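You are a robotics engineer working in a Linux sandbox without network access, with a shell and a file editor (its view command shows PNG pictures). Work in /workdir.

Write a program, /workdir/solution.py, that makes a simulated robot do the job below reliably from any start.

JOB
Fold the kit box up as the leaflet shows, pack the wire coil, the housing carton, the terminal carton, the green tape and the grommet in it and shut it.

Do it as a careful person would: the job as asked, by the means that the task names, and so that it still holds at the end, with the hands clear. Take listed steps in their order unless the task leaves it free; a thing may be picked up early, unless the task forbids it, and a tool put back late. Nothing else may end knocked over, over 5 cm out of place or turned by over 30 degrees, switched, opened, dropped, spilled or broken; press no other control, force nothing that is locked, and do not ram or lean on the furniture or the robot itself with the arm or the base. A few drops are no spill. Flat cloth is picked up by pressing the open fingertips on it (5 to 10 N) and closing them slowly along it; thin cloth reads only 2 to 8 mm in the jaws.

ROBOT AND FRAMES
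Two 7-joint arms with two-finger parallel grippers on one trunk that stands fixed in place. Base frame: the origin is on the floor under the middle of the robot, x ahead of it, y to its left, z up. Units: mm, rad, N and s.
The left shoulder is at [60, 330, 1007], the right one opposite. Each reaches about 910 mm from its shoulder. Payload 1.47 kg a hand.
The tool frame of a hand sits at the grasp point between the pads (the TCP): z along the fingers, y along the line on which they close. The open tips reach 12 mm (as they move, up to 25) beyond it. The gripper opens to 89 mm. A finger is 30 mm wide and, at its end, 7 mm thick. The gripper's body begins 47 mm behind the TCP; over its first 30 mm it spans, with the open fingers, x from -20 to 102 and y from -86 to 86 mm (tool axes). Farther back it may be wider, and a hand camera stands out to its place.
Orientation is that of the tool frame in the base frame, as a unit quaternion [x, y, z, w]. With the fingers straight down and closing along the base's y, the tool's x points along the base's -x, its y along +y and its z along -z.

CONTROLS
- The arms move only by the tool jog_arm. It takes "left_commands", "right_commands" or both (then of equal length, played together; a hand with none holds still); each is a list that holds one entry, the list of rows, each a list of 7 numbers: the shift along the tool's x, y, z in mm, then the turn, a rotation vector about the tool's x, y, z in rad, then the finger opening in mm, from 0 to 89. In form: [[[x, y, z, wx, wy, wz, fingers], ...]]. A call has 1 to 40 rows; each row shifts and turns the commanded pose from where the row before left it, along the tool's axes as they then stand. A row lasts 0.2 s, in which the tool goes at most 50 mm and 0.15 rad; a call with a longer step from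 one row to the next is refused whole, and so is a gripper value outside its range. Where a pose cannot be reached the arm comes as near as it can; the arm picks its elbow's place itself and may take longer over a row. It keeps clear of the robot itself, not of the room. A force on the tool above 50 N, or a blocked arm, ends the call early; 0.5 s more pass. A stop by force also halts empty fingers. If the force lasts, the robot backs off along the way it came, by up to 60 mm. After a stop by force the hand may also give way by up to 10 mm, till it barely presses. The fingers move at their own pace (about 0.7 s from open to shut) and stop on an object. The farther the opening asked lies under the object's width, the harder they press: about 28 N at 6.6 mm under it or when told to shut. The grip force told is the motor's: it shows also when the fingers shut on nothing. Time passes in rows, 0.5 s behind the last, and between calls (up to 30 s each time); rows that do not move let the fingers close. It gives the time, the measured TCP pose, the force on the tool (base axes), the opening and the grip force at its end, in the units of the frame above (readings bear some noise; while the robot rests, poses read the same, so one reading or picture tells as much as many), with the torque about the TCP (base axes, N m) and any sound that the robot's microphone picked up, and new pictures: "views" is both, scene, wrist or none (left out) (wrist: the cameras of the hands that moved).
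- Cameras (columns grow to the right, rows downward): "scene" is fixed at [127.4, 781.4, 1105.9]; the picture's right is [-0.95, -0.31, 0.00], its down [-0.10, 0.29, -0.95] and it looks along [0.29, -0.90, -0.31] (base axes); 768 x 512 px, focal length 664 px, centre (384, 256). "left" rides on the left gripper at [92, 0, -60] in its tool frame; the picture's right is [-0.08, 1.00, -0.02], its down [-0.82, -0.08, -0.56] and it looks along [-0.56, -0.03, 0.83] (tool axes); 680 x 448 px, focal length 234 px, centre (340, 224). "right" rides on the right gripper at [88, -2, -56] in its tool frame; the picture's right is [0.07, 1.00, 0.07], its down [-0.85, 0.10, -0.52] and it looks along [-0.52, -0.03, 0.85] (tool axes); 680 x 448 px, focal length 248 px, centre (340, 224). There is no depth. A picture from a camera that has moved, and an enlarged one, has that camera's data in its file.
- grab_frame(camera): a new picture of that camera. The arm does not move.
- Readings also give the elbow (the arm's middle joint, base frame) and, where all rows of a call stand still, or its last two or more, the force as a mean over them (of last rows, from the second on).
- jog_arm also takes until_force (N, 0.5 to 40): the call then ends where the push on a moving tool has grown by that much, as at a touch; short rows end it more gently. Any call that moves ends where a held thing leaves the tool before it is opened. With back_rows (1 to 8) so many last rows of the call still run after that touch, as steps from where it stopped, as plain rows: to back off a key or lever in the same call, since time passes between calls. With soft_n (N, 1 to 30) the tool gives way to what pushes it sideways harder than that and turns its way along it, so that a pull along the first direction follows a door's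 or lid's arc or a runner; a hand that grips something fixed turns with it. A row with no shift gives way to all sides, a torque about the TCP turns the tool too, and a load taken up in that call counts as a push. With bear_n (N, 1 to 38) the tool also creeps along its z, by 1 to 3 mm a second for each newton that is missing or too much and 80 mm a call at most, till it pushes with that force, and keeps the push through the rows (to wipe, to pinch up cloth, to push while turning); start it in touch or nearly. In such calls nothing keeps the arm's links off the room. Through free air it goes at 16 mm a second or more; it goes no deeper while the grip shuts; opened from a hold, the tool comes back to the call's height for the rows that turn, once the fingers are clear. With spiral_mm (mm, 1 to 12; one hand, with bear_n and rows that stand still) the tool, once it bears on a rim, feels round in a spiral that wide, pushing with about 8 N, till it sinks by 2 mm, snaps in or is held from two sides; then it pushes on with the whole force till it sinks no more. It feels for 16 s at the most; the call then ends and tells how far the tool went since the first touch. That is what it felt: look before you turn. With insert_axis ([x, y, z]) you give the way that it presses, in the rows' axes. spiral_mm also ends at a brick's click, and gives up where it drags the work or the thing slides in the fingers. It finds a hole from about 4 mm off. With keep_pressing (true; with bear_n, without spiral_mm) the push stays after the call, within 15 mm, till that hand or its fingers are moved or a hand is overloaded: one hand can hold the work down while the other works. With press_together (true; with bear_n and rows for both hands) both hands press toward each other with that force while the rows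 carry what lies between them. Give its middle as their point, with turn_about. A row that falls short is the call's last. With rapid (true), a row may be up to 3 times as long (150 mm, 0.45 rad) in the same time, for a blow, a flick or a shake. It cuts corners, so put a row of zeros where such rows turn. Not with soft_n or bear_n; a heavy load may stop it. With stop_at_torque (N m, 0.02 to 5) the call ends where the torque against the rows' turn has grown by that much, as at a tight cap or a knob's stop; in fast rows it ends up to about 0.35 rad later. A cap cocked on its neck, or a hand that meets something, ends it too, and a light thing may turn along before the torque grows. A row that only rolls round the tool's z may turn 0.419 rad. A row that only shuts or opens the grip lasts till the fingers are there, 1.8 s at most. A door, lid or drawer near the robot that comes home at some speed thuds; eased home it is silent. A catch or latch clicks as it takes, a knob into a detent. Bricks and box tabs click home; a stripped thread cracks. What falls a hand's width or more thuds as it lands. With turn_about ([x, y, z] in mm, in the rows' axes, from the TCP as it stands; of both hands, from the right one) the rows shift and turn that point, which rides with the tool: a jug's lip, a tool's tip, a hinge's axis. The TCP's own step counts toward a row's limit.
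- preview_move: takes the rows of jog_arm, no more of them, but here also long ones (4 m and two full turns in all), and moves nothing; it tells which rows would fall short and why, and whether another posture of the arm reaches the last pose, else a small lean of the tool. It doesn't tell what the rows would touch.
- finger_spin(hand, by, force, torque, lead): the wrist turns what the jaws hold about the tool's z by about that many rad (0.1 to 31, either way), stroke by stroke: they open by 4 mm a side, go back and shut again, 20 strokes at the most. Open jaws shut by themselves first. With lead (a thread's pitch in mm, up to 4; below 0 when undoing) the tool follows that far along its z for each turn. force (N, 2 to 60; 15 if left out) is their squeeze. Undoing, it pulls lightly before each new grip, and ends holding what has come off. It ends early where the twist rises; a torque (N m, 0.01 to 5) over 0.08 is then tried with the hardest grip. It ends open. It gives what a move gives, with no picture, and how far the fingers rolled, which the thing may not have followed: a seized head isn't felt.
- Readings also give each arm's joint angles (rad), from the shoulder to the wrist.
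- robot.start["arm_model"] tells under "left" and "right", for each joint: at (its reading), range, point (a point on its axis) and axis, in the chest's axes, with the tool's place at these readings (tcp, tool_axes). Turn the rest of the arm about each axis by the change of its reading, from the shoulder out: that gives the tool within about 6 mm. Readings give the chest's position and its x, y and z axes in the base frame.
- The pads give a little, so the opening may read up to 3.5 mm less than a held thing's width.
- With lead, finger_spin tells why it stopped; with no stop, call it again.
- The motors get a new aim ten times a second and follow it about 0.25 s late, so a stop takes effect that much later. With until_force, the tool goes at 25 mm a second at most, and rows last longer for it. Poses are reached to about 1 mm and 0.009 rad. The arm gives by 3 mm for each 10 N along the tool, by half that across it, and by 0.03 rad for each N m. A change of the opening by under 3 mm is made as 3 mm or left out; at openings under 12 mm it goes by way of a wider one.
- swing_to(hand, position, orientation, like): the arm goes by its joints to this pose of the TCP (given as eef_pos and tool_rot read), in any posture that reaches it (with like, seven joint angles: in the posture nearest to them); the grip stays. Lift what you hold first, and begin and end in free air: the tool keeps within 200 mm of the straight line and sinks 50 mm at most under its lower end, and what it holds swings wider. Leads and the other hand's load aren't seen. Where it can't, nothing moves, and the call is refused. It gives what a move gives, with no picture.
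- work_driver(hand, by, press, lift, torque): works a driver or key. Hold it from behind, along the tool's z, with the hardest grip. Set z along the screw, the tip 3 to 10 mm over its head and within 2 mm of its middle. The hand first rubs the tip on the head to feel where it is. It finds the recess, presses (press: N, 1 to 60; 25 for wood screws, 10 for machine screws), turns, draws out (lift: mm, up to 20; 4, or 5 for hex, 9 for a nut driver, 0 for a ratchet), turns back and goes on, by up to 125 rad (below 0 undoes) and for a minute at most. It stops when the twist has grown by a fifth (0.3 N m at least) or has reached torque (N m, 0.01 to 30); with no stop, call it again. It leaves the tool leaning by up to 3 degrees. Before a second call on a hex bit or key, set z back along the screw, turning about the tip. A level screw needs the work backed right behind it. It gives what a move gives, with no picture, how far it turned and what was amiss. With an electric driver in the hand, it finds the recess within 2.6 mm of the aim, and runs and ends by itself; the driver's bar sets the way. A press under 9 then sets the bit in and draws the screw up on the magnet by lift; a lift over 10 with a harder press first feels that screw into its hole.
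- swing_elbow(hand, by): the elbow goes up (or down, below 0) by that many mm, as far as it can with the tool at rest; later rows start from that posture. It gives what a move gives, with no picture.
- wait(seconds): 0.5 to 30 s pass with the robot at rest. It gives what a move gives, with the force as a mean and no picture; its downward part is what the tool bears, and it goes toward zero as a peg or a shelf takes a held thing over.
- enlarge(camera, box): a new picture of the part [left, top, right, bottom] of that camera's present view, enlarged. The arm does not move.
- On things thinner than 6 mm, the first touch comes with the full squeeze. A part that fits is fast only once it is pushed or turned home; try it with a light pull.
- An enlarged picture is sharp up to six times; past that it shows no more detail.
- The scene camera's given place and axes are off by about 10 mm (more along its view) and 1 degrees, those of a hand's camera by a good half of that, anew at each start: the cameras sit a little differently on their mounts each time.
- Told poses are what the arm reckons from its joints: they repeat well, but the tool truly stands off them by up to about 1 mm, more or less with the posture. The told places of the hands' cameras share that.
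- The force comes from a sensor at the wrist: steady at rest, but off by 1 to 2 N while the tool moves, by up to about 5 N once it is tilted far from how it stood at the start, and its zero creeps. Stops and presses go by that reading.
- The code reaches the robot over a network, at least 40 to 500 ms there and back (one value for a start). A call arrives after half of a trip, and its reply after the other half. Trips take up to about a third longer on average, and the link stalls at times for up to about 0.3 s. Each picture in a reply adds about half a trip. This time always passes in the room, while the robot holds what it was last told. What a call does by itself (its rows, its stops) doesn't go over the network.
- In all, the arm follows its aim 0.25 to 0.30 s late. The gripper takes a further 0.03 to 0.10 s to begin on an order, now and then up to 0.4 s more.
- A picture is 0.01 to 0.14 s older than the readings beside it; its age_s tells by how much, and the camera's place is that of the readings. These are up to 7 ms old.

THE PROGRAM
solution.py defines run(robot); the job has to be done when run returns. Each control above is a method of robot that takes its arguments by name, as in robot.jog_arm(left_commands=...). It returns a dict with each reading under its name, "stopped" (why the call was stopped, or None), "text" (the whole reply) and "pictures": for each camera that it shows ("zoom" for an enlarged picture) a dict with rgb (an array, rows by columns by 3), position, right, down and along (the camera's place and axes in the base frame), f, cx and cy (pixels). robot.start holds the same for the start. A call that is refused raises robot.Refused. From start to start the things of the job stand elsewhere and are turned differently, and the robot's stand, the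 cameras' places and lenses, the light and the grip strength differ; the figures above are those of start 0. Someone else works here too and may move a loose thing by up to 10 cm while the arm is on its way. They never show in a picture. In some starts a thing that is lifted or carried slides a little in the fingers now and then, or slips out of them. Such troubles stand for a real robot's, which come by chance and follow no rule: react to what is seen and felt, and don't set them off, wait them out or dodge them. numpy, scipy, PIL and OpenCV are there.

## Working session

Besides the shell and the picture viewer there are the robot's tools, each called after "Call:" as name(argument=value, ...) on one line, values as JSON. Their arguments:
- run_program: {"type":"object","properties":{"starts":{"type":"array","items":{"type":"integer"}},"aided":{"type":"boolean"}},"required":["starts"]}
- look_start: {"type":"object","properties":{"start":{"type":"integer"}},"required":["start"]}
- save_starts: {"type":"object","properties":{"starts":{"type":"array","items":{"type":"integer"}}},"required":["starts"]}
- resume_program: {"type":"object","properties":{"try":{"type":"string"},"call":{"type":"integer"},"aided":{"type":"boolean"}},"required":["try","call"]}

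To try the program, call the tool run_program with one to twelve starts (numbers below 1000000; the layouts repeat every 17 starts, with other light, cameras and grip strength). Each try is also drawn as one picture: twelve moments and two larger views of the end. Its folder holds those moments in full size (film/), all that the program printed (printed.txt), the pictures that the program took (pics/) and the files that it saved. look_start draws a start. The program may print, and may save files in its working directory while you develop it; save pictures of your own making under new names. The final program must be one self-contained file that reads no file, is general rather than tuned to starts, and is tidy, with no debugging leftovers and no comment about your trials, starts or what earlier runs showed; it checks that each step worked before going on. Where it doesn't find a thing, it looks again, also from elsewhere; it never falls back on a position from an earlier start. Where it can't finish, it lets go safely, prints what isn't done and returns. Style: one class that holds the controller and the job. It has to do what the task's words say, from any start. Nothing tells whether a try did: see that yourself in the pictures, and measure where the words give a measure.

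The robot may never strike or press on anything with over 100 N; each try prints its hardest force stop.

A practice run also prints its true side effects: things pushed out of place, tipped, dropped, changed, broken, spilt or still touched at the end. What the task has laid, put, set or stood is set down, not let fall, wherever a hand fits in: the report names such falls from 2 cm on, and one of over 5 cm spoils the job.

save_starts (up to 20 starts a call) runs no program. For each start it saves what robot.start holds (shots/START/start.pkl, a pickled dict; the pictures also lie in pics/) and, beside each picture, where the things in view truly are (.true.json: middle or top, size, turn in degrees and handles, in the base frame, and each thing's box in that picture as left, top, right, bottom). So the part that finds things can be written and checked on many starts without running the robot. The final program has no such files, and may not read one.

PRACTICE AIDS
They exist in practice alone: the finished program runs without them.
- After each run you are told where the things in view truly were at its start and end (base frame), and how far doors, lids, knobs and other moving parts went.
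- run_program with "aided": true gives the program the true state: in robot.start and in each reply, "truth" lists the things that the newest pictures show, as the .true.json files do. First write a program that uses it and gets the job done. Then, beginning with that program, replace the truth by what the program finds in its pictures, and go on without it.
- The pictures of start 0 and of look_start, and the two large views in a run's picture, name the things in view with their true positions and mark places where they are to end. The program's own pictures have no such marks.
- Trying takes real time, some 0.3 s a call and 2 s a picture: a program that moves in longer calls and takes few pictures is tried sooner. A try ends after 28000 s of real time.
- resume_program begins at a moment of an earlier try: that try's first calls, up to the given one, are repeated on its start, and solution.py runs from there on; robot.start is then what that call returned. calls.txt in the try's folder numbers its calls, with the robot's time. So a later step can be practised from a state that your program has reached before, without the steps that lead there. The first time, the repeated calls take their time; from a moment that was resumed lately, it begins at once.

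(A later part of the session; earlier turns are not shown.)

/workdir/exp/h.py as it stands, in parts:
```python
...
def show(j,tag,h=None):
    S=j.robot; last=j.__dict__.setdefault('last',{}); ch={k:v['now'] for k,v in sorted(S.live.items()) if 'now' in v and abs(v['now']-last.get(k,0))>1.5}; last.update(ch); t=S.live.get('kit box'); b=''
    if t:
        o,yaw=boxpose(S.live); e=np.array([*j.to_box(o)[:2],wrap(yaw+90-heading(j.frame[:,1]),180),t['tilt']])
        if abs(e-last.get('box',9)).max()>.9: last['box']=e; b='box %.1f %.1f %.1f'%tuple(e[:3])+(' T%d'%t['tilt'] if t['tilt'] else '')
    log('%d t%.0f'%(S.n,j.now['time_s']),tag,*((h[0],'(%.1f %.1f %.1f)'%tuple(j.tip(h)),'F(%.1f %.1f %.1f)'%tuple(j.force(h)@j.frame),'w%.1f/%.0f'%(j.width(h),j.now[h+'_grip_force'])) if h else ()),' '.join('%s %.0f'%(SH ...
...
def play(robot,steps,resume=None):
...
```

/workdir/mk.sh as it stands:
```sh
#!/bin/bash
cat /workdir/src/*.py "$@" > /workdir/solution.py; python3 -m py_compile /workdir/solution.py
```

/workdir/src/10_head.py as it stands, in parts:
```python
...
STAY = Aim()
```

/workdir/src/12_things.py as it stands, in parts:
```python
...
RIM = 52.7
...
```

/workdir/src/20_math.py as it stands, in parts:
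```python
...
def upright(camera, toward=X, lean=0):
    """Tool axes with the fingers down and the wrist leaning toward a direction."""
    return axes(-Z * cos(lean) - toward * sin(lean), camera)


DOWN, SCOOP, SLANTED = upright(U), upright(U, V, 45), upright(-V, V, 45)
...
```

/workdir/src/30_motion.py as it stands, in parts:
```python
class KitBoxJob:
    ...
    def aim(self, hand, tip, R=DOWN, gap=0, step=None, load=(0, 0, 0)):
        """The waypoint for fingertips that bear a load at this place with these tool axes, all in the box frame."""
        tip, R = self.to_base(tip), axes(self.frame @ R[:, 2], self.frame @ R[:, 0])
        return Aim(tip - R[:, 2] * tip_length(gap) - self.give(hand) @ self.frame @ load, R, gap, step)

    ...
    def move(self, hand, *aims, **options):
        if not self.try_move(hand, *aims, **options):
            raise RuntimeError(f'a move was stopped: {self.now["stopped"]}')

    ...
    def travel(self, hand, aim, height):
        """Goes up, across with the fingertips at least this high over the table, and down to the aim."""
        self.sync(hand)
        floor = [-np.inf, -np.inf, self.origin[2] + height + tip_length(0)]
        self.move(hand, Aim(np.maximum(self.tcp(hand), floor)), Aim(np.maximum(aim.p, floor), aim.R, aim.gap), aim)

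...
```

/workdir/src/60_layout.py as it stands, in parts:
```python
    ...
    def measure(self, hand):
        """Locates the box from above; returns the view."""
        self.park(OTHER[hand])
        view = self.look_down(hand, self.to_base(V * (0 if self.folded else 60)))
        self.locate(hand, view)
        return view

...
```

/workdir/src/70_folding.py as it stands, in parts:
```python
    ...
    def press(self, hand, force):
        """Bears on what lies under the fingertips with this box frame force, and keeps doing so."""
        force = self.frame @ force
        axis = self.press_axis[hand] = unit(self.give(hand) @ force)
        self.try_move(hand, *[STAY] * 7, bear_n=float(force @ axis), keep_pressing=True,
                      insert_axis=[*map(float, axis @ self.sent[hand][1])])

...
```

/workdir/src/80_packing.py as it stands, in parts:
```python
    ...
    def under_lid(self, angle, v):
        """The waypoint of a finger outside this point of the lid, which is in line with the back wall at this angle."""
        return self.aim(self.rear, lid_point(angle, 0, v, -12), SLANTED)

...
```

```bash
cd /workdir && cat src/22_pictures.py src/40_sight.py src/50_handling.py
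```

```text
def outline_of(half, height):
    """The outline through these corners and their mirror images."""
    corners = np.array([(u, v, 0) for u, v in half])
    points, outward = [], []
    for a, b in zip(corners, corners[1:]):
        n = int(np.linalg.norm(b - a) / 5)
        points += [a + (b - a) * (i + .5) / n for i in range(n)]
        outward += [unit(np.cross(b - a, Z))] * n
    return Outline(*(np.vstack([rows, np.multiply(rows, [-1, 1, 1])]) for rows in (points, outward)), height)


BLANK, TRAY = outline_of(HALF_BLANK, CARD), outline_of(HALF_TRAY, RIM)


def project(view, points):
    """Columns and rows of base frame points in a picture."""
    d = (points - view['eye']) @ view['axes']
    return view['centre'] + view['f'] * d[..., :2] / np.maximum(d[..., 2:], 1)


def unproject(view, pixels, z):
    """The points at this height that the pixels show."""
    rays = np.c_[(pixels - view['centre']) / view['f'], np.ones(len(pixels))] @ view['axes'].T
    return view['eye'] + rays * (z - view['eye'][2]) / np.minimum(rays[:, 2:], -1e-3)


def corrected(view, error):
    """The view under these errors of the camera's mount, its lens and the joints, in multiples of the usual."""
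    sag = view['jacobian'] @ error[7:] * .0007
    by_arm, by_mount = Rotation.from_rotvec([sag[3:], error[3:6] * .01]).as_matrix()
    return dict(view, eye=view['eye'] + sag[:3] + view['axes'] @ error[:3] * 5, f=view['f'] * (1 + error[6] * .012),
                axes=by_arm @ view['axes'] @ by_mount)


def sample(image, pixels):
    """The values of an image at these pixels; NaN outside it."""
    flat = np.float32(pixels).reshape(-1, pixels.shape[-2], 2)
    values = cv2.remap(np.float32(image), flat, None, cv2.INTER_LINEAR, borderValue=(np.nan,) * 4)
    return values.reshape(pixels.shape[:-1] + image.shape[2:])


def look_up(chart, points):
    """The values of a map of the room at base frame points."""
    cells = (points[..., :2] - GRID[0, 0, :2]) / CELL
    return ndimage.map_coordinates(chart, np.moveaxis(cells, -1, 0), order=1, mode='nearest')


def morph(mask, operation, size):
    kernel = cv2.getStructuringElement(cv2.MORPH_ELLIPSE, (int(size) | 1,) * 2)
    return cv2.morphologyEx(np.uint8(mask), operation, kernel) > 0


def depth_in(mask):
    """How far each cell of the map lies inside the mask; below zero outside it."""
    return (ndimage.distance_transform_edt(mask) - ndimage.distance_transform_edt(~mask)) * CELL


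def near_edge(mask):
    """The straight line, x over y, that bounds a region of the map toward the robot."""
    columns = np.flatnonzero(mask.sum(0) > 20)
    x, y = GRID[mask.argmax(0)[columns], columns, :2].T
    lines = [np.polyfit(y[[i, k]], x[[i, k]], 1) for i, k in itertools.combinations(range(0, len(x), 6), 2)]
    return max(lines, key=lambda line: np.sum(abs(np.polyval(line, y) - x) < 6) - np.sum(np.polyval(line, y) > x + 15))


def unhidden(view):
    """The picture with NaN where the hands may be."""
    mask = np.zeros(view['rgb'].shape[:2], np.uint8)
    for hand, (tcp, R, gap) in view['hands'].items():
        tip, blocks = tip_length(gap), [[(-25, 25), (-55, 55), (-70, -42)]]
        for side in (1, -1):
            blocks += [[(-20, 20), (side * (gap / 2 - 6), side * (gap / 2 + 19)), (tip - 50, tip + 7)],
                       [(-20, 20), (side * (gap / 2 - 10), side * 90), (-50, tip - 38)]]
        if hand != view['hand']:
            blocks += [[(-60, 115), (-55, 55), (-125, -45)], [(-70, 70), (-70, 70), (-300, -120)]]
        for block in blocks:
            corners = tcp + np.array(list(itertools.product(*block))) @ R.T
            corners = corners[(corners - view['eye']) @ view['axes'][:, 2] > 10]
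            if len(corners) > 2:
                cv2.fillConvexPoly(mask, cv2.convexHull(np.int32(project(view, corners))), 1)
    return np.where(mask[..., None], np.float32('nan'), cv2.GaussianBlur(np.float32(view['rgb']), (0, 0), .7))


def search_outline(views, z, outline):
    """The rough place and turn at which an outline best matches brown-to-green edges."""
    slopes = np.zeros(GRID.shape[:2] + (2,), np.float32)
    for view in views:
        red, green, _ = np.moveaxis(sample(view['clear'], project(view, GRID + Z * (z + outline.height))), -1, 0)
        slope = np.nan_to_num(np.dstack(np.gradient(ndimage.gaussian_filter(np.log((green + 20) / (red + 20)), 1.2))))
        slopes += slope / (np.linalg.norm(slope, axis=-1, keepdims=True) + .05)
    half = 80
    slopes, best = np.pad(slopes, ((half, half), (half, half), (0, 0))), (0, None, None)
    for yaw in range(-90, 270, 2):
        R, stencil = turn(Z, yaw)[:2], np.zeros((2 * half + 1, 2 * half + 1, 2), np.float32)
        stencil[tuple(np.int32(np.rint(R @ outline.points.T / CELL)) + half)] = outline.outward @ R.T
        _, score, _, (column, row) = cv2.minMaxLoc(cv2.matchTemplate(slopes, stencil, cv2.TM_CCORR))
        if score >= best[0]:
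            best = score, GRID[row, column] + Z * z, yaw
    return best[1:]


def card_edges(view, points, normals, reach):
    """Where card gives way to table near each point: pixels, their normals, and which were found."""
    pixels = project(view, points)
    across = (project(view, points + np.cross(Z, normals)) - pixels)[:, ::-1] * [-1, 1]
    across /= np.linalg.norm(across, axis=1, keepdims=True) + 1e-9
    steps = np.arange(-reach - 4, reach + 4.1, .5)
    red, green, _ = np.moveaxis(sample(view['clear'], pixels[:, None] + across[:, None] * steps[:, None]), -1, 0)
    redness = np.nan_to_num((red - green) / (np.mean(red + green, axis=1, keepdims=True) + 10))
    drop = -ndimage.gaussian_filter1d(redness, 2, axis=1, order=1)
    each, peak = np.arange(len(points)), 8 + drop[:, 8:-8].argmax(1)
    before, top, after = (drop[each, peak + k] for k in (-1, 0, 1))
    shift = (before - after) / (2 * (before - 2 * top + after) - 1e-9)
    found = (top > .008) & (abs(shift) < 1)
    return pixels + across * (steps[peak] + shift.clip(-1, 1) / 2)[:, None], across, found


def tints(view, table_points):
    """Redness, blueness and lightness of each pixel, as log ratios to the table top, or shaded card, round it."""
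    def around(mask):
        sums = cv2.blur(cv2.blur(np.dstack([np.nan_to_num(tint) * mask, mask]), (61, 61)), (61, 61))
        return sums[..., :3] / (sums[..., 3:] + .02)

    red, green, blue = np.moveaxis(np.log(view['clear'] + 8), -1, 0)
    tint = np.dstack([red - green, blue - green, green])
    tint -= np.nanmedian(sample(tint, project(view, table_points)), 0)
    bare = (abs(tint) < [.1, .1, .5]).all(-1, keepdims=True)
    card = (abs(tint - [.42, -.25, -.7]) < [.17, .28, .8]).all(-1, keepdims=True)
    return tint - np.where(bare | [True, True, False], around(bare), around(bare | card))


def colours(tint, card):
    """A mask for each colour of the job; card is the tint of the blank."""
    red, blue, light = np.moveaxis(tint, -1, 0)
    grey = red - blue < .6 * (card[0] - card[1])
    return {'table': (np.hypot(red, blue) < .07) & (abs(light + .15) < .4),
            'floor': (red < .05) & (blue < .2),
            'card': (abs(red - card[0]) < card[0] / 2) & (abs(blue - card[1] + .03) < .15) & (abs(light + .3) < .9),
            'red': red > .72,
            'white': (light > .22) & grey & (red > -.05),
            'yellow': (blue < card[1] - .16) & (red > .08) & (red < .65) & (light > -.35),
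            'green': (red < -.14) & (blue < .03),
            'black': (light < -.5) & grey & (red > -.1) & (blue > -.08)}


def sightings(view, name, z):
    """The blobs of a view that look like this part lying on a table of this height."""
    part, masks = PARTS[name], view['colours']
    scale = view['f'] / (view['eye'][2] - z)
    carton = part.colour in ('white', 'yellow')
    mask = masks['white'] | masks['yellow'] if carton else masks[part.colour]
    mask = morph(morph(mask, cv2.MORPH_CLOSE, (20 if part.colour == 'red' else 5) * scale + 1), cv2.MORPH_OPEN, 3)
    for contour in cv2.findContours(np.uint8(mask), cv2.RETR_LIST, cv2.CHAIN_APPROX_NONE)[0]:
        hull = cv2.convexHull(contour)
        rim = np.float32(unproject(view, hull[:, 0], z + part.widest)[:, :2])
        middle, size, angle = cv2.minAreaRect(rim)
        if size[0] < size[1]:
            size, angle = size[::-1], angle + 90
        middle = np.array([*middle, z])
        slant = np.linalg.norm((middle - view['eye'])[:2]) / (view['eye'][2] - z)
        if not (.7 * part.size[1] < size[0] < 1.2 * part.size[0] + 30 * slant and size[1] > .7 * part.size[2]):
            continue
        inside = cv2.fillConvexPoly(np.zeros(mask.shape, np.uint8), hull, 1) > 0
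        ring = morph(inside, cv2.MORPH_DILATE, 8 + 16 * scale) & ~morph(inside, cv2.MORPH_DILATE, 4 + 6 * scale)
        alone = (masks['table'] | masks['card'])[ring].mean()
        cut_off = np.isnan(np.pad(view['clear'][1:-1, 1:-1, 0], 1, constant_values=np.nan)[ring]).any()
        if cut_off or alone < .5 or mask[inside].mean() < .35:
            continue
        if carton and (masks['yellow'][inside].mean() > .02) != (part.colour == 'yellow'):
            continue
        odd = abs(np.log(np.divide(size, part.size[:2]))).sum()
        yield Sighting(slant + 2 * (1 - alone) + 2 * odd, middle, size, angle)

    # ------------------------------------------------------------------ sight

    def photo(self, hand):
        """A view from a hand's camera."""
        self.wait(hand)
        picture = self.robot.grab_frame(camera=hand)['pictures'][hand]
        eye = np.array(picture['position'], float)
        view = dict(hand=hand, rgb=picture['rgb'], eye=eye, f=picture['f'], jacobian=self.jacobian(hand, eye),
                    axes=np.column_stack([picture['right'], picture['down'], picture['along']]),
                    centre=np.array([picture['cx'], picture['cy']]) - .5,
                    hands={h: (self.tcp(h), self.tool(h), self.width(h)) for h in HANDS})
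        view = corrected(view, self.lens_error[hand])
        return dict(view, clear=unhidden(view))

    def overhead(self, hand, eye, bearing, tilt):
        """The waypoint that puts a hand's camera at this place; at a tilt of 30 it looks straight down."""
        R = upright(level(bearing), level(bearing), -tilt)
        return Aim(eye - R @ self.mount[hand], R, OPEN)

    def look_down(self, hand, point, height=280):
        """A view from right above a point of the table, or from a little beyond one that is near the shoulder."""
        eye = self.within(hand, point, np.interp(self.reach(hand, point), [380, 520], [430, 520]), 850) + Z * height
        tilt = np.interp(self.reach(hand, eye), [420, 560], [0, 30])
        self.travel(hand, self.overhead(hand, eye, self.bearing(hand, point), tilt), 175)
        return self.photo(hand)

    def set_pose(self, origin, to_lid):
        """Sets the box frame, with u pointing away from the robot."""
        across = np.cross(to_lid, Z)
        self.origin = np.array(origin, float)
        self.frame = np.column_stack([across * np.copysign(1, across[0]), to_lid, Z])
        self.rear, self.front = HANDS if to_lid[1] > 0 else HANDS[::-1]

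    def fit_outline(self, views, reaches, trust):
        """Fits the box frame and the cameras' errors, smaller the more they are trusted, to the outline.

        Returns the share of the visible outline that matches in the worst view, and the errors.
        """
        origin, frame, outline = self.origin, self.frame, self.outline

        def model(x, view):
            view = corrected(view, x[3:].reshape(2, -1)[HANDS.index(view['hand'])])
            R = turn(Z, x[2]) @ frame
            points, normals = origin + [*x[:2], 0] + outline.points @ R.T, outline.outward @ R.T
            points[:, 2] += outline.height * (np.sum((view['eye'] - points) * normals, 1) < 0)
            return view, points, normals

        def misses(x):
            return [np.sum((pixels - project(*model(x, view)[:2])) * across, 1)[found]
                    for view, (pixels, across, found) in zip(views, edges)]

        def costs(x):
            return np.r_[np.arcsinh(np.concatenate(misses(x)) / .4), x[:3] / 50, x[3:] * trust]

        x = np.zeros(31)
        for reach in reaches:
            edges = [card_edges(*model(x, view), reach) for view in views]
            x = optimize.least_squares(costs, x, max_nfev=20).x
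        self.set_pose(origin + [*x[:2], 0], turn(Z, x[2]) @ frame[:, 1])
        due = [np.isfinite(sample(view['clear'], edge[0])[:, 0]).sum() for view, edge in zip(views, edges)]
        return min(np.sum(abs(miss) < 1.5) / max(n, 40) for miss, n in zip(misses(x), due)), x[3:].reshape(2, -1)

    def classify(self, view):
        """Adds the colour masks to a view."""
        points = self.to_base(BLANK.points + BLANK.outward * 15) if self.bare is None else self.bare
        tint = tints(view, points[flat_distance(self.to_box(points)) > 5])
        if self.card_tint is None:
            self.card_tint = np.nanmedian(sample(tint, project(view, self.to_base(BLANK.points - BLANK.outward * 12))), 0)
        return dict(view, colours=colours(tint, self.card_tint))

    def chart(self, views):
        """Maps how far each place lies inside the table's edge, and how far from anything tall."""
        cells = GRID + Z * self.origin[2]

        def seen(mask_of):
            return np.any([morph(sample(mask_of(view), project(view, cells)) > .5, cv2.MORPH_OPEN, 3)
                           for view in views], 0)

        table = seen(lambda view: view['colours']['table'])
        known = (flat_distance(self.to_box(cells)) < 10) | (self.part_distance(cells) < 30)
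        pieces, _ = ndimage.label(morph(table, cv2.MORPH_OPEN, 7) | known)
        table &= np.isin(pieces, pieces[known])
        before = GRID[..., 0] < np.polyval(near_edge(table), GRID[..., 1])
        hull = cv2.convexHull(np.int32(np.argwhere(table & ~before)[:, ::-1]))
        top = cv2.fillConvexPoly(np.zeros(table.shape, np.uint8), hull, 1) > 0
        walls = seen(lambda view: np.isfinite(view['clear'][..., 0])) & ~seen(lambda view: view['colours']['floor'])
        tall = morph(np.where(top, ~(table | known), walls & ~before), cv2.MORPH_OPEN, 7)
        pieces, _ = ndimage.label(tall)
        self.inland = depth_in(top)
        self.room = depth_in(~np.isin(pieces, pieces[tall & (self.inland > -20)]))
        self.bare = cells[table & (self.inland > 15)][::7]

    def note_parts(self, views, names=PARTS, doubt=4, shift=np.inf):
        """Keeps the best sighting of each part, up to a distance from the last; returns the names of those not seen."""
        missing = []
        for name in names:
            found = [seen for view in views for seen in sightings(view, name, self.origin[2])
                     if seen.doubt < doubt and look_up(self.inland, seen.middle[None]) > -5
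                     and np.linalg.norm(seen.middle - self.parts.get(name, seen).middle) < shift]
            if found:
                self.parts[name] = min(found, key=lambda seen: seen.doubt)
            else:
                missing.append(name)
        return missing

    def locate(self, hand, view):
        """Measures where the box lies now, if need be in a second view from higher up."""
        pose = self.origin, self.frame[:, 1]
        for attempt in range(3):
            if attempt == 2:
                view = self.look_down(hand, self.origin, 400)
            if attempt:
                origin, yaw = search_outline([view], self.origin[2], self.outline)
                self.set_pose(origin, level(yaw + 90))
            if self.fit_outline([view], (12, 6, 3, 2), trust=100)[0] > .7:
                return
            self.set_pose(*pose)
        raise RuntimeError('the box is not to be seen')

    def wide_views(self):
        """Two views from each hand that cover the table."""
        views = []
        for x, y, tilt in ((560, 250, 0), (590, 290, 25)):
            self.move_both({hand: [self.overhead(hand, np.array([x, y * SIDE[hand], 1150 + 1.6 * tilt]), 0, tilt)]
                            for hand in HANDS})
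            views += [self.photo(hand) for hand in HANDS]
        return views

    def survey(self):
        """Finds the blank, feels the table's height, calibrates the cameras and maps the table."""
        self.move_both({hand: [Aim(np.maximum(self.tcp(hand), [0, -np.inf, 1060]))] for hand in HANDS})
        for _ in range(3):
            wide, close, heights = self.wide_views(), [], []
            origin, yaw = search_outline(wide, self.origin[2], self.outline)
            self.set_pose(origin, level(yaw + 90))
            self.park(*HANDS)
            for hand in HANDS:
                middle = self.within(hand, self.to_base([0, 85, 0]), 450, 620)
                bearing = self.bearing(hand, middle)
                self.travel(hand, Aim(self.within(hand, self.origin, 0, 660) + Z * 60, upright(level(bearing)), 0), 150)
                if not self.touch(hand, 70, step=3, force=3):
                    raise RuntimeError('the table was not felt')
                heights.append(self.tip(hand)[2] - CARD)
                for side in (bearing - 80, bearing + 80):
                    self.travel(hand, self.overhead(hand, middle + level(side) * 50 + Z * 300, side, 20), 100)
                    close.append(self.photo(hand))
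                self.park(hand)
            self.origin[2] += np.mean(heights)
            match, errors = self.fit_outline(wide + close, (14, 9, 6, 4, 2), trust=2)
            if match > .6 and np.ptp(heights) < 2.5:
                break
        else:
            raise RuntimeError('the blank was not found')
        self.lens_error = dict(zip(HANDS, errors))
        views = [self.classify(corrected(view, self.lens_error[view['hand']])) for view in close + wide]
        missing = self.note_parts(views)
        self.chart(views)
        for name in missing:
            views += self.seek(name)
            self.chart(views)

    def seek(self, name):
        """Looks over the table, piece by piece, until a part is seen; returns the views."""
        places = [np.array([x, y, self.origin[2]]) for y in (-400, 400, -130, 130) for x in (500, 700)]
        if name in self.parts:
            places.sort(key=lambda place: np.linalg.norm(place - self.parts[name].middle))
        views = []
        for place in places:
            hand = self.nearer(place)
            self.park(OTHER[hand])
            views.append(self.classify(self.look_down(hand, place, 420)))
            if not self.note_parts(views[-1:], [name]):
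                return views
        raise RuntimeError(f'the {name} is not to be seen')

    # ------------------------------------------------------------------ handling the parts

    def part_distance(self, points, but=None):
        """The level distance of base frame points from the nearest part."""
        distance = np.full(points.shape[:-1], np.inf)
        for name, seen in self.parts.items():
            if name != but:
                local = (points - seen.middle) @ turn(Z, seen.angle)
                length, width = np.divide(seen.size, 2)
                distance = np.minimum(distance, slab_distance(local, length, -width, width) if 'carton' in name
                                      else np.linalg.norm(local[..., :2], axis=-1) - length)
        return distance

    def best_grip(self, hand, name, folded):
        """The grip with the most room round the hand, if the box is folded or flat. The coil is taken by its wall.

        Only an upright grip, across a carton, fits into the box; the others serve to bring a part into the open.
        """
        seen, grips = self.parts[name], []
        bearing = self.bearing(hand, seen.middle)
        oblong = seen.size[0] > 1.25 * seen.size[1] or 'carton' in name
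        for skew, play, lean in itertools.product(range(0, 360, 90 if oblong else 15), (20, 10), (0, 20, -20)):
            angle, lengthwise = seen.angle + skew, oblong and skew % 180 > 0
            size = seen.size[0 if lengthwise else 1]
            width, curve = (size * .22, 12) if name == 'wire coil' else (size, 0)
            spot = seen.middle + level(angle + 90) * np.linalg.det(self.frame) * (size - width) / 2
            R = self.eased(hand, spot + Z * 70, upright(level(angle), level(angle), lean))[1]
            gap = min(OPEN, width + curve + play)
            fingers = spot + np.array([(x, side * (gap / 2 + y), 0) for x in (-15, 0, 15) for y in (0, 13)
                                       for side in (1, -1)]) @ R.T
            body = spot + np.array([(x, side * y, z) for x, y, z in HAND_CORNERS for side in (1, -1)]) @ R.T
            low, high = self.part_distance(fingers, name).min(), look_up(self.room, body).min()
            if folded:
                low = min(low, abs(slab_distance(self.to_box(fingers), 91, -93, 92)).min() - 3,
                          slab_distance(self.to_box(body), 90, 240, 335).min())
            room = min(low - 2, high / 8, gap - width - 6, 140 - abs(wrap(angle - bearing)))
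            fits = not lengthwise and -R[2, 2] > cos(4)
            worth = min(room, 8) + play / 5 + 3 * fits - abs(wrap(angle - bearing)) / 90 - abs(lean) / 20
            grips.append(Grip(worth - 60 * abs(R[2, 1]), room, fits, spot, R, gap, width, 8 + 1.5 * curve))
        return max(grips, key=lambda grip: grip.worth)

    def inspect(self, name):
        """Looks at a part from right above it, and at its neighbours; returns the hand that looked and its view."""
        for _ in range(5):
            expected = self.parts[name].middle
            hand = self.nearer(expected)
            self.park(OTHER[hand])
            view = self.classify(self.look_down(hand, expected))
            self.note_parts([view], doubt=1, shift=120)
            if self.note_parts([view], [name]):
                self.seek(name)
            elif np.linalg.norm(self.parts[name].middle - expected) < 20:
                return hand, view
        raise RuntimeError(f'the {name} does not keep still')

    def footing(self, point):
        """The top of the table or of the card at this place."""
        return np.array([*point[:2], self.origin[2] + CARD * (flat_distance(self.to_box(point)) < 0)])

    def headroom(self, start, end):
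        """The height that clears everything between two places."""
        way = self.to_box(np.linspace(start, end, 30))
        if not self.folded:
            return 45
        return np.max(np.interp(way[:, 1], [60, 230], [RIM + 14, 110]) * (slab_distance(way, 90, -95, 315) < 70),
                      initial=45)

    def take(self, hand, name, grip):
        """Closes the hand on a part; returns the TCP's place from the part's foot, or None at a miss."""
        foot = self.footing(self.parts[name].middle)
        clearance = PARTS[name].grip_height + 15 * abs(grip.R[2, 0]) + grip.width / 2 * abs(grip.R[2, 1])
        tcp = np.array([*grip.spot[:2], foot[2] + clearance]) - grip.R[:, 2] * tip_length(grip.width)
        self.travel(hand, Aim(tcp + Z * 36, grip.R, grip.gap), self.headroom(self.tcp(hand), tcp) + 40)
        if self.touch(hand, 36, step=5, force=4):
            self.move(hand, Aim(self.tcp(hand) + Z * 1.5))
            if self.tcp(hand)[2] > tcp[2] + 8:
                return None
        for squeeze in (4, 7.5, 11):
            self.move(hand, Aim(gap=grip.width - squeeze), STAY)
            if self.holds(hand, 11):
                break
        return self.sent[hand][0] - foot if self.holds(hand) and abs(self.width(hand) - grip.width) < 10 else None

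    def holds(self, hand, force=5):
        return self.now[hand + '_grip_force'] > force

    def set_down(self, hand, tcp, R):
        """Carries what the hand holds to a pose and lowers it; tells whether it came to stand there."""
        self.sync(hand)
        start = self.tcp(hand)
        floor = [-np.inf, -np.inf, tcp[2] + self.headroom(start, tcp)]
        self.move(hand, Aim(np.maximum(start, floor)), Aim(np.maximum(tcp, floor), R), step=30)
        for shift in (0, 6, -6, 12, -12):
            self.move(hand, Aim(tcp + R[:, 0] * shift + Z * 62, R))
            if not self.holds(hand) or not (self.touch(hand, 56, step=5, force=3) or self.touch(hand, 14, force=2.5)):
                return False
            if self.tcp(hand)[2] < tcp[2] + 12:
                return self.holds(hand)
            self.move(hand, Aim(self.tcp(hand) + Z * 8))
        return False

    def transfer(self, hand, name, grip, middle, angle):
        """Takes a part and sets it down with its middle at this place, turned by this angle; tells whether that worked."""
        seen, change = self.parts[name], turn(Z, angle)
        held = self.take(hand, name, grip)
        done = held is not None and self.set_down(hand, self.footing(middle) + change @ held, change @ grip.R)
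        if done:
            self.parts[name] = seen._replace(middle=middle, angle=seen.angle + angle)
        elif held is not None and self.holds(hand):
            self.set_down(hand, self.footing(seen.middle) + held, grip.R)
        self.sync(hand)
        self.move(hand, Aim(gap=self.width(hand) + grip.play), STAY)
        self.move(hand, Aim(self.tcp(hand) + Z * 65), step=20)
        return done
```

```bash
cd /workdir && cat src/60_layout.py src/70_folding.py
```

```text
    # ------------------------------------------------------------------ making room

    def swept_distance(self, points, origin, frame):
        """How far points are from the blank on its way to a pose, and from the fingers that lift its edges there."""
        angle = wrap(heading(frame[:, 1]) - heading(self.frame[:, 1]))
        local = (points - origin) @ frame
        distances = [slab_distance(local, 185, -50, 70), slab_distance(local, 45, -245, 0)]
        for t in np.linspace(0, 1, 7):
            between = self.origin + (origin - self.origin) * t
            distances.append(flat_distance((points - between) @ turn(Z, angle * t) @ self.frame))
        return np.min(distances, 0)

    def in_the_way(self, origin, frame):
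        distances = self.swept_distance(np.array([seen.middle for seen in self.parts.values()]), origin, frame)
        return [name for name, distance in zip(self.parts, distances) if distance < self.parts[name].size[0] / 2 + 10]

    def strain(self, origins, frame):
        """How much these poses lack table under the box, room for the hands and reach."""
        def at(*points):
            return origins[:, None] + np.array([(u, v, 0) for u, v in points]) @ frame.T

        lacks = [(3, 22 - look_up(self.inland, at((-92, -97), (-92, 97), (-40, -215), (-20, 330)))),
                 (3, 45 - look_up(self.room, at((195, -30), (195, 15), (195, 60), (160, -150), (160, 150), (100, 250),
                                                (0, -300), (60, 400), (40, 500), (20, 600), (0, 650)))),
                 (.1, 110 - look_up(self.room, at(*[(170, v) for v in range(-200, 501, 70)], (0, 620)))),
                 (2, np.minimum(*(self.reach(hand, at((165, 10))) for hand in HANDS)) + 10 - REACH),
                 (.3, self.reach(self.front, at((140, -130), (50, 50))) - REACH),
                 (.3, self.reach(self.rear, at((140, 130), (50, -50))) - REACH),
                 (.3, 330 - self.reach(self.front, at((-165, 10), (0, -225)))),
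                 (.3, 380 - self.reach(self.rear, at((0, 450), (0, 600))))]
        return sum(weight * lack.max(1).clip(0) for weight, lack in lacks)

    def work_pose(self):
        """The nearest pose of the blank in which both hands can do every fold."""
        origins = self.origin + np.array(list(itertools.product(range(-150, 151, 10), range(-300, 301, 15), [0])))
        skew = wrap(heading(self.frame[:, 1]) - 90, 180)
        options = []
        for angle in range(-100, 101, 4):
            if abs(skew + angle) < 22:
                frame = turn(Z, angle) @ self.frame
                shift = np.linalg.norm(origins - self.origin, axis=1) + 3 * abs(angle)
                cost = self.strain(origins, frame) + shift / 25 + 8 * (shift > 0) + max(0, abs(skew + angle) - 10)
                options += [(cost[i] + 5 * len(self.in_the_way(origins[i], frame)), origins[i], frame)
                            for i in np.argsort(cost)[:40]]
        return min(options, key=lambda option: option[0])[1:]

    def free_spot(self, hand, name, origin, frame):
        """A place near a part where it is easy to take and clear of the box and of its way to this pose."""
        seen = self.parts[name]
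        cells, radius = GRID + Z * self.origin[2], seen.size[0] / 2
        reach = self.reach(hand, cells)
        slack = np.min([self.inland - radius - 25, self.room - 120, reach - 370, REACH - 20 - reach,
                        self.swept_distance(cells, origin, frame) - radius - 25,
                        slab_distance((cells - origin) @ frame, 90, 150, 315) - 110,
                        self.part_distance(cells, name) - radius - 40], 0)
        merit = 20 * slack.clip(max=0) - np.linalg.norm(cells - seen.middle, axis=-1)
        return cells[np.unravel_index(merit.argmax(), merit.shape)]

    def set_aside(self, name, origin, frame):
        hand, _ = self.inspect(name)
        self.transfer(hand, name, self.best_grip(hand, name, self.folded), self.free_spot(hand, name, origin, frame), 0)

    def drag(self, origin, frame):
        """Slides the blank to a pose, with a fingertip on each of its far ears."""
        def fingers(z, step=None):
            plans = {}
            for hand in HANDS:
                side = self.side(hand)
                aim = self.aim(hand, 113 * U + 120 * side + Z * z, upright(U, side, 15))
                p, R = self.eased(hand, aim.p, aim.R)
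                plans[hand] = [Aim(p + Z * 15 * abs(R[2, 0]), R, 0, step)]
            return plans

        for hand in (self.front, self.rear):
            self.travel(hand, *fingers(25)[hand], 110)
        self.move_both(fingers(CARD + 3, 10))
        self.move_both(dict.fromkeys(HANDS, [STAY] * 3), bear_n=10)
        start, to_lid = self.origin, self.frame[:, 1]
        angle = wrap(heading(frame[:, 1]) - heading(to_lid))
        plans = {hand: [] for hand in HANDS}
        for t in np.linspace(0, 1, 8):
            self.set_pose(start + (origin - start) * t, turn(Z, angle * t) @ to_lid)
            for hand, aims in fingers(CARD - 3, 10).items():
                plans[hand] += aims
        self.move_both(plans, bear_n=10)
        self.move_both({hand: [Aim(self.tcp(hand) + Z * 110)] for hand in HANDS}, step=20)

    def measure(self, hand):
        """Locates the box from above; returns the view."""
        self.park(OTHER[hand])
        view = self.look_down(hand, self.to_base(V * (0 if self.folded else 60)))
        self.locate(hand, view)
        return view

    def lay_out(self):
        """Moves parts aside and slides the blank to where it can be folded."""
        origin, frame = self.work_pose()
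        for attempt in range(14):
            blocking = self.in_the_way(origin, frame)
            if blocking:
                self.set_aside(blocking[0], origin, frame)
                continue
            self.measure(self.front)
            near = np.linalg.norm(self.origin - origin) < 25 and self.frame[:, 1] @ frame[:, 1] > cos(4)
            easy = self.strain(self.origin[None], self.frame) < self.strain(origin[None], frame) + 8 + 3 * attempt
            if near and easy and not self.in_the_way(self.origin, self.frame):
                break
            if not self.in_the_way(origin, frame):
                self.drag(origin, frame)
        else:
            raise RuntimeError('the blank could not be brought into reach')
        for name in PARTS:
            if self.best_grip(self.nearer(self.parts[name].middle), name, folded=True).room < 3:
                self.set_aside(name, self.origin, self.frame)

    # ------------------------------------------------------------------ folding

    def press(self, hand, force):
        """Bears on what lies under the fingertips with this box frame force, and keeps doing so."""
        force = self.frame @ force
        axis = self.press_axis[hand] = unit(self.give(hand) @ force)
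        self.try_move(hand, *[STAY] * 7, bear_n=float(force @ axis), keep_pressing=True,
                      insert_axis=[*map(float, axis @ self.sent[hand][1])])

    def release(self, hand):
        """Ends a press."""
        if hand in self.press_axis:
            self.sync(hand)
            away = Aim(self.tcp(hand) - self.press_axis.pop(hand) * 45, gap=self.gap[hand] + 4)
            self.try_move(hand, away, step=10)
            self.sync(hand)

    def pin(self, hand, u, v, sideways=0):
        """Holds the box down by its floor, with the hand leaning to its own side."""
        side = self.side(hand)
        self.travel(hand, self.aim(hand, U * u + side * v + Z * 17, upright(-side, side, 40), 50), 90)
        self.press(hand, U * sideways - Z * 30)

    def edge_pose(self, hand, edge, place, load=(0, 0, 0), finger=-1, share=1, yaw=-3.5, roll=5.5, step=None):
        """The waypoint that sets the narrow face of one of the two fingers against an edge of the card.

        The place is counted outward and upward from the edge as it lies flat. As the share goes
        to zero, the hand shuts and stands up straight.
        """
        local = np.column_stack([edge.out, edge.along, Z])
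        tilt = local @ turn(Z, yaw * share) @ turn(X, roll * share) @ turn(Y, -1) @ local.T
        to_finger = edge.along * 29 * finger * share
        tip = edge.point + edge.out * place[0] + Z * place[1] + to_finger + tilt @ (edge.out * 15.5 - to_finger)
        return self.aim(hand, tip, tilt @ upright(edge.camera), 50 * share * (share > .25), step, load)

    def catch_edge(self, hand, edge, push):
        """Pushes one finger's sharp corner against an edge, to lift it and hand it on to the other finger's face.

        Returns the edge where it was felt, and the waypoints of that lift.
        """
        def low(place, load=(0, 0, 0), step=None):
            return self.edge_pose(hand, edge, place, load, 1, 1, 3.5, -1, step)

        self.move(hand, low((-20, CARD + 5)))
        if self.touch(hand, 11):
            edge = edge._replace(point=edge.point + Z * np.clip(self.tip(hand)[2] - CARD - .8, -2, 1.5))
        lead = [low((-20, CARD + 5)), low((5, CARD + 5)), STAY, low((5, 0), Z * 2), low((0, 0), Z * 2 + edge.out)]
        depth = 0
        for _ in range(4):
            self.move(hand, *lead, low((depth, 0), edge.out * (push + 1.5) + Z * 3, 4))
            force, lead = self.force(hand) @ self.frame, []
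            felt = force @ edge.out - .4 * max(0, force[2])
            depth -= np.clip((push - felt) * .7, -3, 5)
            if felt > push - 4:
                edge = edge._replace(point=edge.point + edge.out * depth)
                break
        walk = ((0, 3), 1, 3.5, 1), ((-.3, 6.5), 1, 3.5, 5.5), ((-.3, 6.5), 1, 0, 5.5), ((-.3, 1), -1, -3.5, 5.5)
        return edge, [self.edge_pose(hand, edge, place, edge.out * push - Z, finger, 1, yaw, roll)
                      for place, finger, yaw, roll in walk]

    def fold_side(self, sign):
        """Folds a side wall so far inward that it springs back to upright; tells whether it was felt to the end."""
        out, length = U * sign, SIDE_EDGE - SIDE_CREASE
        outside = self.to_base(out * 165)
        hand = self.front if self.reach(self.front, outside) < REACH - 10 else self.nearer(outside)
        self.measure(hand)
        edge = Edge(out * SIDE_EDGE - self.side(hand) * 28, out, -self.side(hand), U)
        self.travel(hand, self.aim(hand, edge.point + Z * 25, gap=50), 70)
        self.pin(OTHER[hand], -35 * sign, 45, 5 * sign)
        edge, aims = self.catch_edge(hand, edge, 12)

        def against(angle, load, clear=0):
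            radial, normal = out * cos(angle) + Z * sin(angle), out * sin(angle) - Z * cos(angle)
            point = radial * length - Z * 10 if angle < 90 else radial * (length - 10) + Z * CARD / 2
            point = point + normal * (CARD / 2 + clear)
            apart = edge._replace(point=edge.point - edge.along * np.interp(angle, [60, 115], [0, 55]))
            share = np.interp(angle, [52, 85], [1, 0])
            return self.edge_pose(hand, apart, (point @ out - length, point[2]), normal * load, share=share)

        for angle in np.arange(14, 53, 7.5):
            place = length * (cos(angle) - 1), length * sin(angle) - np.interp(angle, [17, 52], [5.5, 9])
            load = out * np.interp(angle, [17, 52], [12, 3]) - Z * np.interp(angle, [17, 35], [2, 1])
            aims.append(self.edge_pose(hand, edge, place, load))
        self.move(hand, *aims, *(against(angle, 4) for angle in range(60, 141, 8)))
        if self.wait(hand) @ out < 1.5:
            return False
        for load in range(11, 26, 2):
            self.move(hand, against(150, load), STAY, STAY, STAY)
            corner = self.tip(hand) - edge.point - out * (15.5 - length) - Z * CARD / 2
            if heading([corner @ out, corner[2]]) > 147:
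                break
        self.move(hand, against(150, 9))
        self.wait(hand, 8)
        self.move(hand, *(against(angle, 0, 5) for angle in (139, 127, 115, 102, 90)), against(90, 0, 20))
        points, outward, height = self.outline
        flat = (points[:, 0] * sign < 88) | (abs(points[:, 1]) > 153)
        self.outline = Outline(points[flat], outward[flat], height)
        return True

    def fold_ear(self, hand, sign):
        """Swings an ear inward so far that it springs back to square; tells whether it was felt."""
        side, aims = self.side(hand), []
        hinge = U * sign * SIDE_CREASE + side * EAR_CREASE + Z * 21.5
        for angle in np.linspace(-65, 155, 16):
            along, behind = side * cos(angle) - U * sign * sin(angle), side * sin(angle) + U * sign * cos(angle)
            finger = max(abs(behind) @ [15, 6.5, 0], abs(behind) @ [8, 13, 0])
            aims.append(self.aim(hand, hinge + along * 44 + behind * (finger + CARD / 2)))
        self.travel(hand, aims[0], 70)
        self.move(hand, *aims)
        spring = self.wait(hand, 2)
        self.move(hand, *aims[:-8:-1], Aim(aims[-7].p + Z * 60))
        return (spring - self.wait(hand, 1)) @ behind > .25

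    def straddle(self, v, z, gap, lean, step=5):
        """The waypoint of the front hand astride the front wall, with its inner fingertip at this place."""
        middle = V * v + Z * z - (V * cos(lean) + Z * sin(lean)) * gap / 2
        return self.aim(self.front, middle, upright(U, -V, lean), gap, step)

    def raise_front(self):
        """Lifts the front panel by its edge until the inner wall hangs over the ears; tells whether it is felt there."""
        hand = self.front
        edge = Edge(V * FRONT_EDGE, -V, U, -V)
        self.travel(hand, self.aim(hand, edge.point + Z * 25, upright(-V), 50), 90)
        edge, aims = self.catch_edge(hand, edge, 8)
        for inward, z, push in ((1.3, 9.5, 6), (5.3, 23, 4.5), (12.4, 36, 3.5), (24.3, 49, 3), (40.6, 60, 3)):
            aims += [self.edge_pose(hand, edge, (-inward, z), -V * push, step=8), STAY]
        for inward, z, share in ((59.4, 70, .5), (79.5, 82, 0), (103, 85.5, 0), (126, 82.5, 0), (140, 74.5, 0), (144.5, 66, 0)):
            load = Z * 2 * (1 - share) - V * (1 + share)
            aims.append(self.edge_pose(hand, edge, (-inward, z), load, share=share, step=8))
        self.move(hand, *aims)
        if self.wait(hand)[2] < 1.5:
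            return False
        self.move(hand, *(self.straddle(-63, 64, gap, 0, None) for gap in range(0, 61, 12)), STAY)
        return True

    def roll_inner_wall(self):
        """Closes the inner wall on the front wall and presses its tabs home; tells whether the wall stands."""
        hand = self.front
        for pose in ((-60, 64, 60, 20), (-56, 60, 58, 20), (-55, 52, 54, 20), (-55, 44, 52, 20), (-58, 35, 48, 20),
                     (-62, 27, 42, 16), (-68, 20, 33, 12), (-63, 8, 36, 0)):
            self.move(hand, self.straddle(*pose), STAY)
            if np.linalg.norm(self.force(hand)) > 22:
                break
        else:
            self.move(hand, *(self.straddle(gap - 98, 7, gap, 0) for gap in (28, 22, 16, 8, 0)), STAY, STAY)
        if self.width(hand) < 12:
            self.move(hand, self.straddle(-80, 14, 30, 0), STAY, self.aim(hand, [0, FRONT_WALL, 64], gap=30),
                      self.aim(hand, [0, FRONT_WALL + 3, 62]), STAY, STAY)
            self.press(hand, -Z * 27)
            stands = abs(self.tip(hand)[2] - RIM - 1) < 4
            self.release(hand)
            if stands:
                return True
        self.move(hand, self.straddle(-62, 100, 85, 20, 15), self.straddle(-62, 68, 85, 20))
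        return False

    def pinch_front(self):
        """Takes the box by its front wall; tells whether the wall is in the fingers."""
        hand = self.front
        self.measure(hand)
        self.travel(hand, self.aim(hand, [0, FRONT_WALL, 62], gap=36), 75)
        self.move(hand, STAY, self.aim(hand, [0, FRONT_WALL, 15], gap=36), self.aim(hand, [0, FRONT_WALL, 15]), STAY, STAY)
        return 6 < self.width(hand) < 13

    def on_flap(self, lid, flap=0, gap=0, back=0, tilt=0):
        """The waypoint of the rear hand on the flap, at these angles of the lid, the flap and the whole box."""
        along = turn(U, tilt + lid + flap) @ V
        return self.aim(self.rear, tilted(tilt, lid_point(lid, 0, FLAP_CREASE)) + along * (16 + back), axes(-along, U), gap)

    def raise_back(self):
        """Tilts the box to take its flap, and swings the lid up taut so that the back wall folds; tells whether it held."""
        hand = self.rear

        def box(tilt):
            return self.aim(self.front, tilted(tilt, V * FRONT_WALL + Z * 15), turn(U, tilt) @ DOWN)

        if not 6 < self.width(self.front) < 13:
            insist('the front wall was not in the fingers', self.pinch_front)
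        self.travel(hand, self.on_flap(-5, 0, 80, 75, 22), 190)
        self.move(self.front, *map(box, range(2, 23, 2)))
        if not any(self.pinch_card(hand, self.on_flap(sag, 0, 80, 60, 22), STAY, self.on_flap(sag, 0, 80, 0, 22),
                                   self.on_flap(sag, tilt=22)) for sag in (-5, -12, 0)):
            self.move(self.front, *map(box, range(20, -1, -2)))
            return False
        tilts = range(22, -1, -2)
        self.move_both({self.front: [box(tilt) for tilt in tilts],
                        hand: [self.on_flap(28 - 1.5 * tilt, back=3, tilt=tilt) for tilt in tilts]})
        self.move(hand, *(self.on_flap(lid, back=3) for lid in range(35, 96, 6)))
        self.wait(hand, 8)
        held = self.width(hand) > 1.2
        self.move(hand, *map(self.on_flap, range(89, 34, -6)), self.on_flap(35, 0, 60), STAY, self.on_flap(35, 0, 60, 70))
        return held

    def pinch_card(self, hand, *aims):
        """Goes through waypoints that end in a pinch; backs out again unless the fingers hold card."""
        self.move(hand, *aims, STAY, STAY)
        if 1.2 < self.width(hand) < 6:
            return True
        self.move(hand, *aims[-2::-1])
        return False

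    def fold_wing(self, sign, lid):
        """Twists a wing of the lid, which rests at this angle, so far that it springs back to square."""
        hand, frame = self.rear, turn(U, lid)

        def pinch(angle, gap=0, back=0, slant=None):
            slant = slant or np.interp(angle, [15, 130], [8, 42])
            across = frame @ (U * sign * cos(angle) + Z * sin(angle))
            away = frame @ V * cos(slant) + across * sin(slant)
            tip = lid_point(lid, sign * WING_CREASE, 301) + across * 29 + away * back
            return self.aim(hand, tip, axes(-away, -across), gap)

        self.move(hand, Aim(self.to_base([0, 400, 240])))
        if not self.pinch_card(hand, pinch(0, 80, 70), STAY, pinch(0, 80), pinch(0)):
            return False
        self.move(hand, *map(pinch, np.linspace(7.5, 150, 20)))
        self.wait(hand, 10)
        held = self.width(hand) > 1.2
        self.move(hand, *(pinch(angle, slant=42) for angle in np.linspace(140, 95, 6)),
                  pinch(95, 24, 0, 42), STAY, pinch(95, 24, 90, 42))
        return held

    def fold_flap(self, lid):
        """Tilts the flap of the lid, which rests at this angle, so far that it springs back to a little under square."""
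        hand, pinch = self.rear, self.on_flap
        self.move(hand, Aim(self.to_base([0, 420, 240])))
        if not self.pinch_card(hand, pinch(lid, 0, 80, 60), STAY, pinch(lid, 0, 80), pinch(lid)):
            return False
        self.move(hand, *(pinch(lid + (3 - lid) * t, 138 * t) for t in np.linspace(0, 1, 14)))
        self.wait(hand, 8)
        held = self.width(hand) > 1.2
        self.move(hand, *(pinch(3 + 17 * t, 138 - 57 * t) for t in np.linspace(0, 1, 7)),
                  pinch(20, 81, 24), STAY, pinch(20, 81, 24, 70))
        return held

    def fold_sides(self):
        for sign in (-1, 1):
            insist('a side wall did not come up', self.fold_side, sign)

    def fold_front(self):
        self.measure(self.front)
        self.travel(self.front, self.aim(self.front, [60, -140, 90]), 90)
        self.pin(self.rear, 0, 50)
        for sign in (1, -1):
            insist('a front ear was not felt', self.fold_ear, self.front, sign)
        insist('the front wall did not come up', self.raise_front)
        insist('the inner wall did not lock', self.roll_inner_wall)
        self.outline, self.folded = TRAY, True

    def fold_back(self):
        insist('the front wall was not in the fingers', self.pinch_front)
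        for sign in (1, -1):
            insist('a back ear was not felt', self.fold_ear, self.rear, sign)
        insist('the back wall did not come up', self.raise_back)

    def fold_lid(self):
        rests = 33, 21, 45
        for sign in (-1, 1):
            if not any(self.fold_wing(sign, lid) for lid in rests):
                raise RuntimeError('a wing was not in the fingers')
        if not any(map(self.fold_flap, rests)):
            raise RuntimeError('the flap was not in the fingers')
        self.move(self.front, Aim(gap=30), STAY, STAY)
        self.measure(self.front)
```

```bash
cd /workdir && cat > exp/rs.py <<'EOF'
def probe(j):
    hand=j.rear; j.measure(j.front)
    j.travel(j.front, j.aim(j.front, [0, -100, RIM + 4], upright(-V, -V, 25)), 90); j.press(j.front, -Z * 15)
    j.travel(hand, j.aim(hand, [0, 365, 9], SCOOP), 190); show(j,'t',j.front)
    S=lambda v,z,st=None:j.aim(hand,[0,v,z],SCOOP,step=st)
    A=[STAY,S(316,9,12),STAY,S(315,50,14),S(301,90)]
    B=[j.under_lid(*p) for p in ((45, 307), (60, 275), (75, 240), (92, 215))]
    for a in (A,B[:1],B[1:]): j.move(hand,*a,step=20); show(j,'p',hand); show(j,'  f',j.front)
def run(robot):
    j=play(robot,[probe],resume='/workdir/runs/059_start44/state_fold_lid.pkl')
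EOF
./mk.sh exp/h.py exp/rs.py
```

```text
(no output)
```

Call:
resume_program(try="059_start44", call=203, aided=true)

```text
start 44: the program ran to its end; ended at 553 s after 9 calls; force stops 0; side effects: kit box front is still touched; kit box roll is still touched; kit box lid is still touched; picture: runs/062_start44/film.png
truly, at the start (base frame, mm): kit box middle [640.0, -122.0, 733.0], turned 0.0 degrees; wire coil middle [808.0, -368.0, 740.0]; kit box inside top [640.0, -121.0, 735.0], turned 0.0 degrees; housing carton middle [557.0, -382.0, 748.0], turned 53.0 degrees; terminal carton middle [754.0, 329.0, 745.0], turned 173.0 degrees; green tape middle [532.0, 347.0, 741.0], turned 8.0 degrees; grommet middle [662.0, -473.0, 746.0], turned -11.0 degrees; kit box left lid wing middle [532.0, 120.0, 733.0], turned to 0.0 degrees (shut 90.0, open 0.0); kit box left back ear middle [522.0, -1.0, 733.0], turned to 0.0 degrees (shut 90.0, open 0.0); kit box lid middle [639.0, 117.0, 733.0], turned to 0.0 degrees (shut 90.0, open 0.0); kit box back wall middle [639.0, 0.0, 733.0], turned to -0.0 degrees (shut 90.0, open 0.0); kit box left front ear middle [524.0, -246.0, 733.0], turned to -0.0 degrees (shut 90.0, open 0.0); kit box left side middle [523.0, -123.0, 733.0], turned to 0.0 degrees (shut 90.0, open 0.0); kit box lid flap middle [638.0, 229.0, 733.0], turned to 0.0 degrees (shut 90.0, open 0.0); kit box right lid wing middle [746.0, 121.0, 733.0], turned to 0.0 degrees (shut 90.0, open 0.0); kit box front wall middle [641.0, -245.0, 733.0], turned to -0.0 degrees (shut 90.0, open 0.0)
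truly, at the end (base frame, mm): kit box middle [553.0, 121.0, 733.0], turned 6.0 degrees; kit box inside top [553.0, 123.0, 735.0], turned 6.0 degrees; housing carton middle [557.0, -382.0, 748.0], turned 53.0 degrees; terminal carton middle [725.0, 430.0, 745.0], turned 173.0 degrees; green tape middle [745.0, 344.0, 741.0], turned 8.0 degrees; grommet middle [662.0, -473.0, 746.0], turned -11.0 degrees; kit box wall top middle [563.0, 28.0, 785.0], turned to 88.1 degrees (shut 90.0, open 0.0); kit box lid middle [543.0, 213.0, 876.0], turned to 7.4 degrees (shut 90.0, open 0.0); kit box front wall middle [563.0, 25.0, 759.0], turned to 89.4 degrees (shut 90.0, open 0.0); kit box inner wall middle [563.0, 32.0, 760.0], turned to 91.1 degrees (shut 90.0, open 0.0); kit box left front ear middle [501.0, 22.0, 759.0], turned to 89.6 degrees (shut 90.0, open 0.0); kit box right front ear middle [625.0, 35.0, 759.0], turned to 89.6 degrees (shut 90.0, open 0.0); kit box left lid wing middle [458.0, 183.0, 878.0], turned to 88.2 degrees (shut 90.0, open 0.0); kit box right lid wing middle [632.0, 202.0, 878.0], turned to 88.7 degrees (shut 90.0, open 0.0); kit box back wall middle [542.0, 219.0, 759.0], turned to 86.8 degrees (shut 90.0, open 0.0); kit box lid flap middle [546.0, 185.0, 967.0], turned to 86.2 degrees (shut 90.0, open 0.0)
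truly, parts that move: kit box left lid wing turns from 90 (shut) to 0 (open) degrees: 0 at the start, 0 to 88.2 on the way, 88.2 at the end; kit box left back ear turns from 90 (shut) to 0 (open) degrees: 0 at the start, 0 to 87.8 on the way, 87.8 at the end; kit box lid turns from 90 (shut) to 0 (open) degrees: 0 at the start, -1.4 to 7.4 on the way, 7.4 at the end; kit box back wall turns from 90 (shut) to 0 (open) degrees: -0 at the start, -0 to 86.9 on the way, 86.8 at the end; kit box left front ear turns from 90 (shut) to 0 (open) degrees: -0 at the start, -0 to 89.6 on the way, 89.6 at the end; kit box left side turns from 90 (shut) to 0 (open) degrees: 0 at the start, 0 to 89.9 on the way, 89.9 at the end; kit box lid flap turns from 90 (shut) to 0 (open) degrees: 0 at the start, 0 to 86.2 on the way, 86.2 at the end; kit box right lid wing turns from 90 (shut) to 0 (open) degrees: 0 at the start, 0 to 88.7 on the way, 88.7 at the end
probe:212 elbow -227
```

```bash
cd /workdir && cat runs/062_start44/log.txt
```

```text
206 t532   fit_outline  0.88 BW 7 box 0.9 -1.0 -0.1
208 t540     press r (-1.5 -100.4 51.6) F(0.3 0.9 14.8) w0.0/21  
209 t543 t r (-1.5 -100.5 51.5) F(0.1 0.7 15.0) w0.0/21  
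210 t547 p l (-1.5 301.1 89.9) F(0.1 0.1 -0.4) w0.0/22 lid 1 
210 t547   f r (-1.5 -100.6 51.5) F(0.3 0.7 14.6) w0.0/21  
211 t550 p l (-1.0 254.5 141.1) F(0.1 -0.0 -0.6) w0.0/22 lid 3 box 0.8 -1.0 -0.1 T1
211 t550   f r (-1.3 -101.6 51.8) F(0.4 -0.3 15.2) w0.0/21  
212 t553 p l (-1.1 104.7 119.8) F(-0.0 0.5 0.5) w0.0/20 BW 87 lid 7 box 0.9 -1.0 -0.1
212 t553   f r (-1.4 -100.6 51.6) F(1.1 1.0 14.3) w0.0/21  
212 t553 == probe  
```

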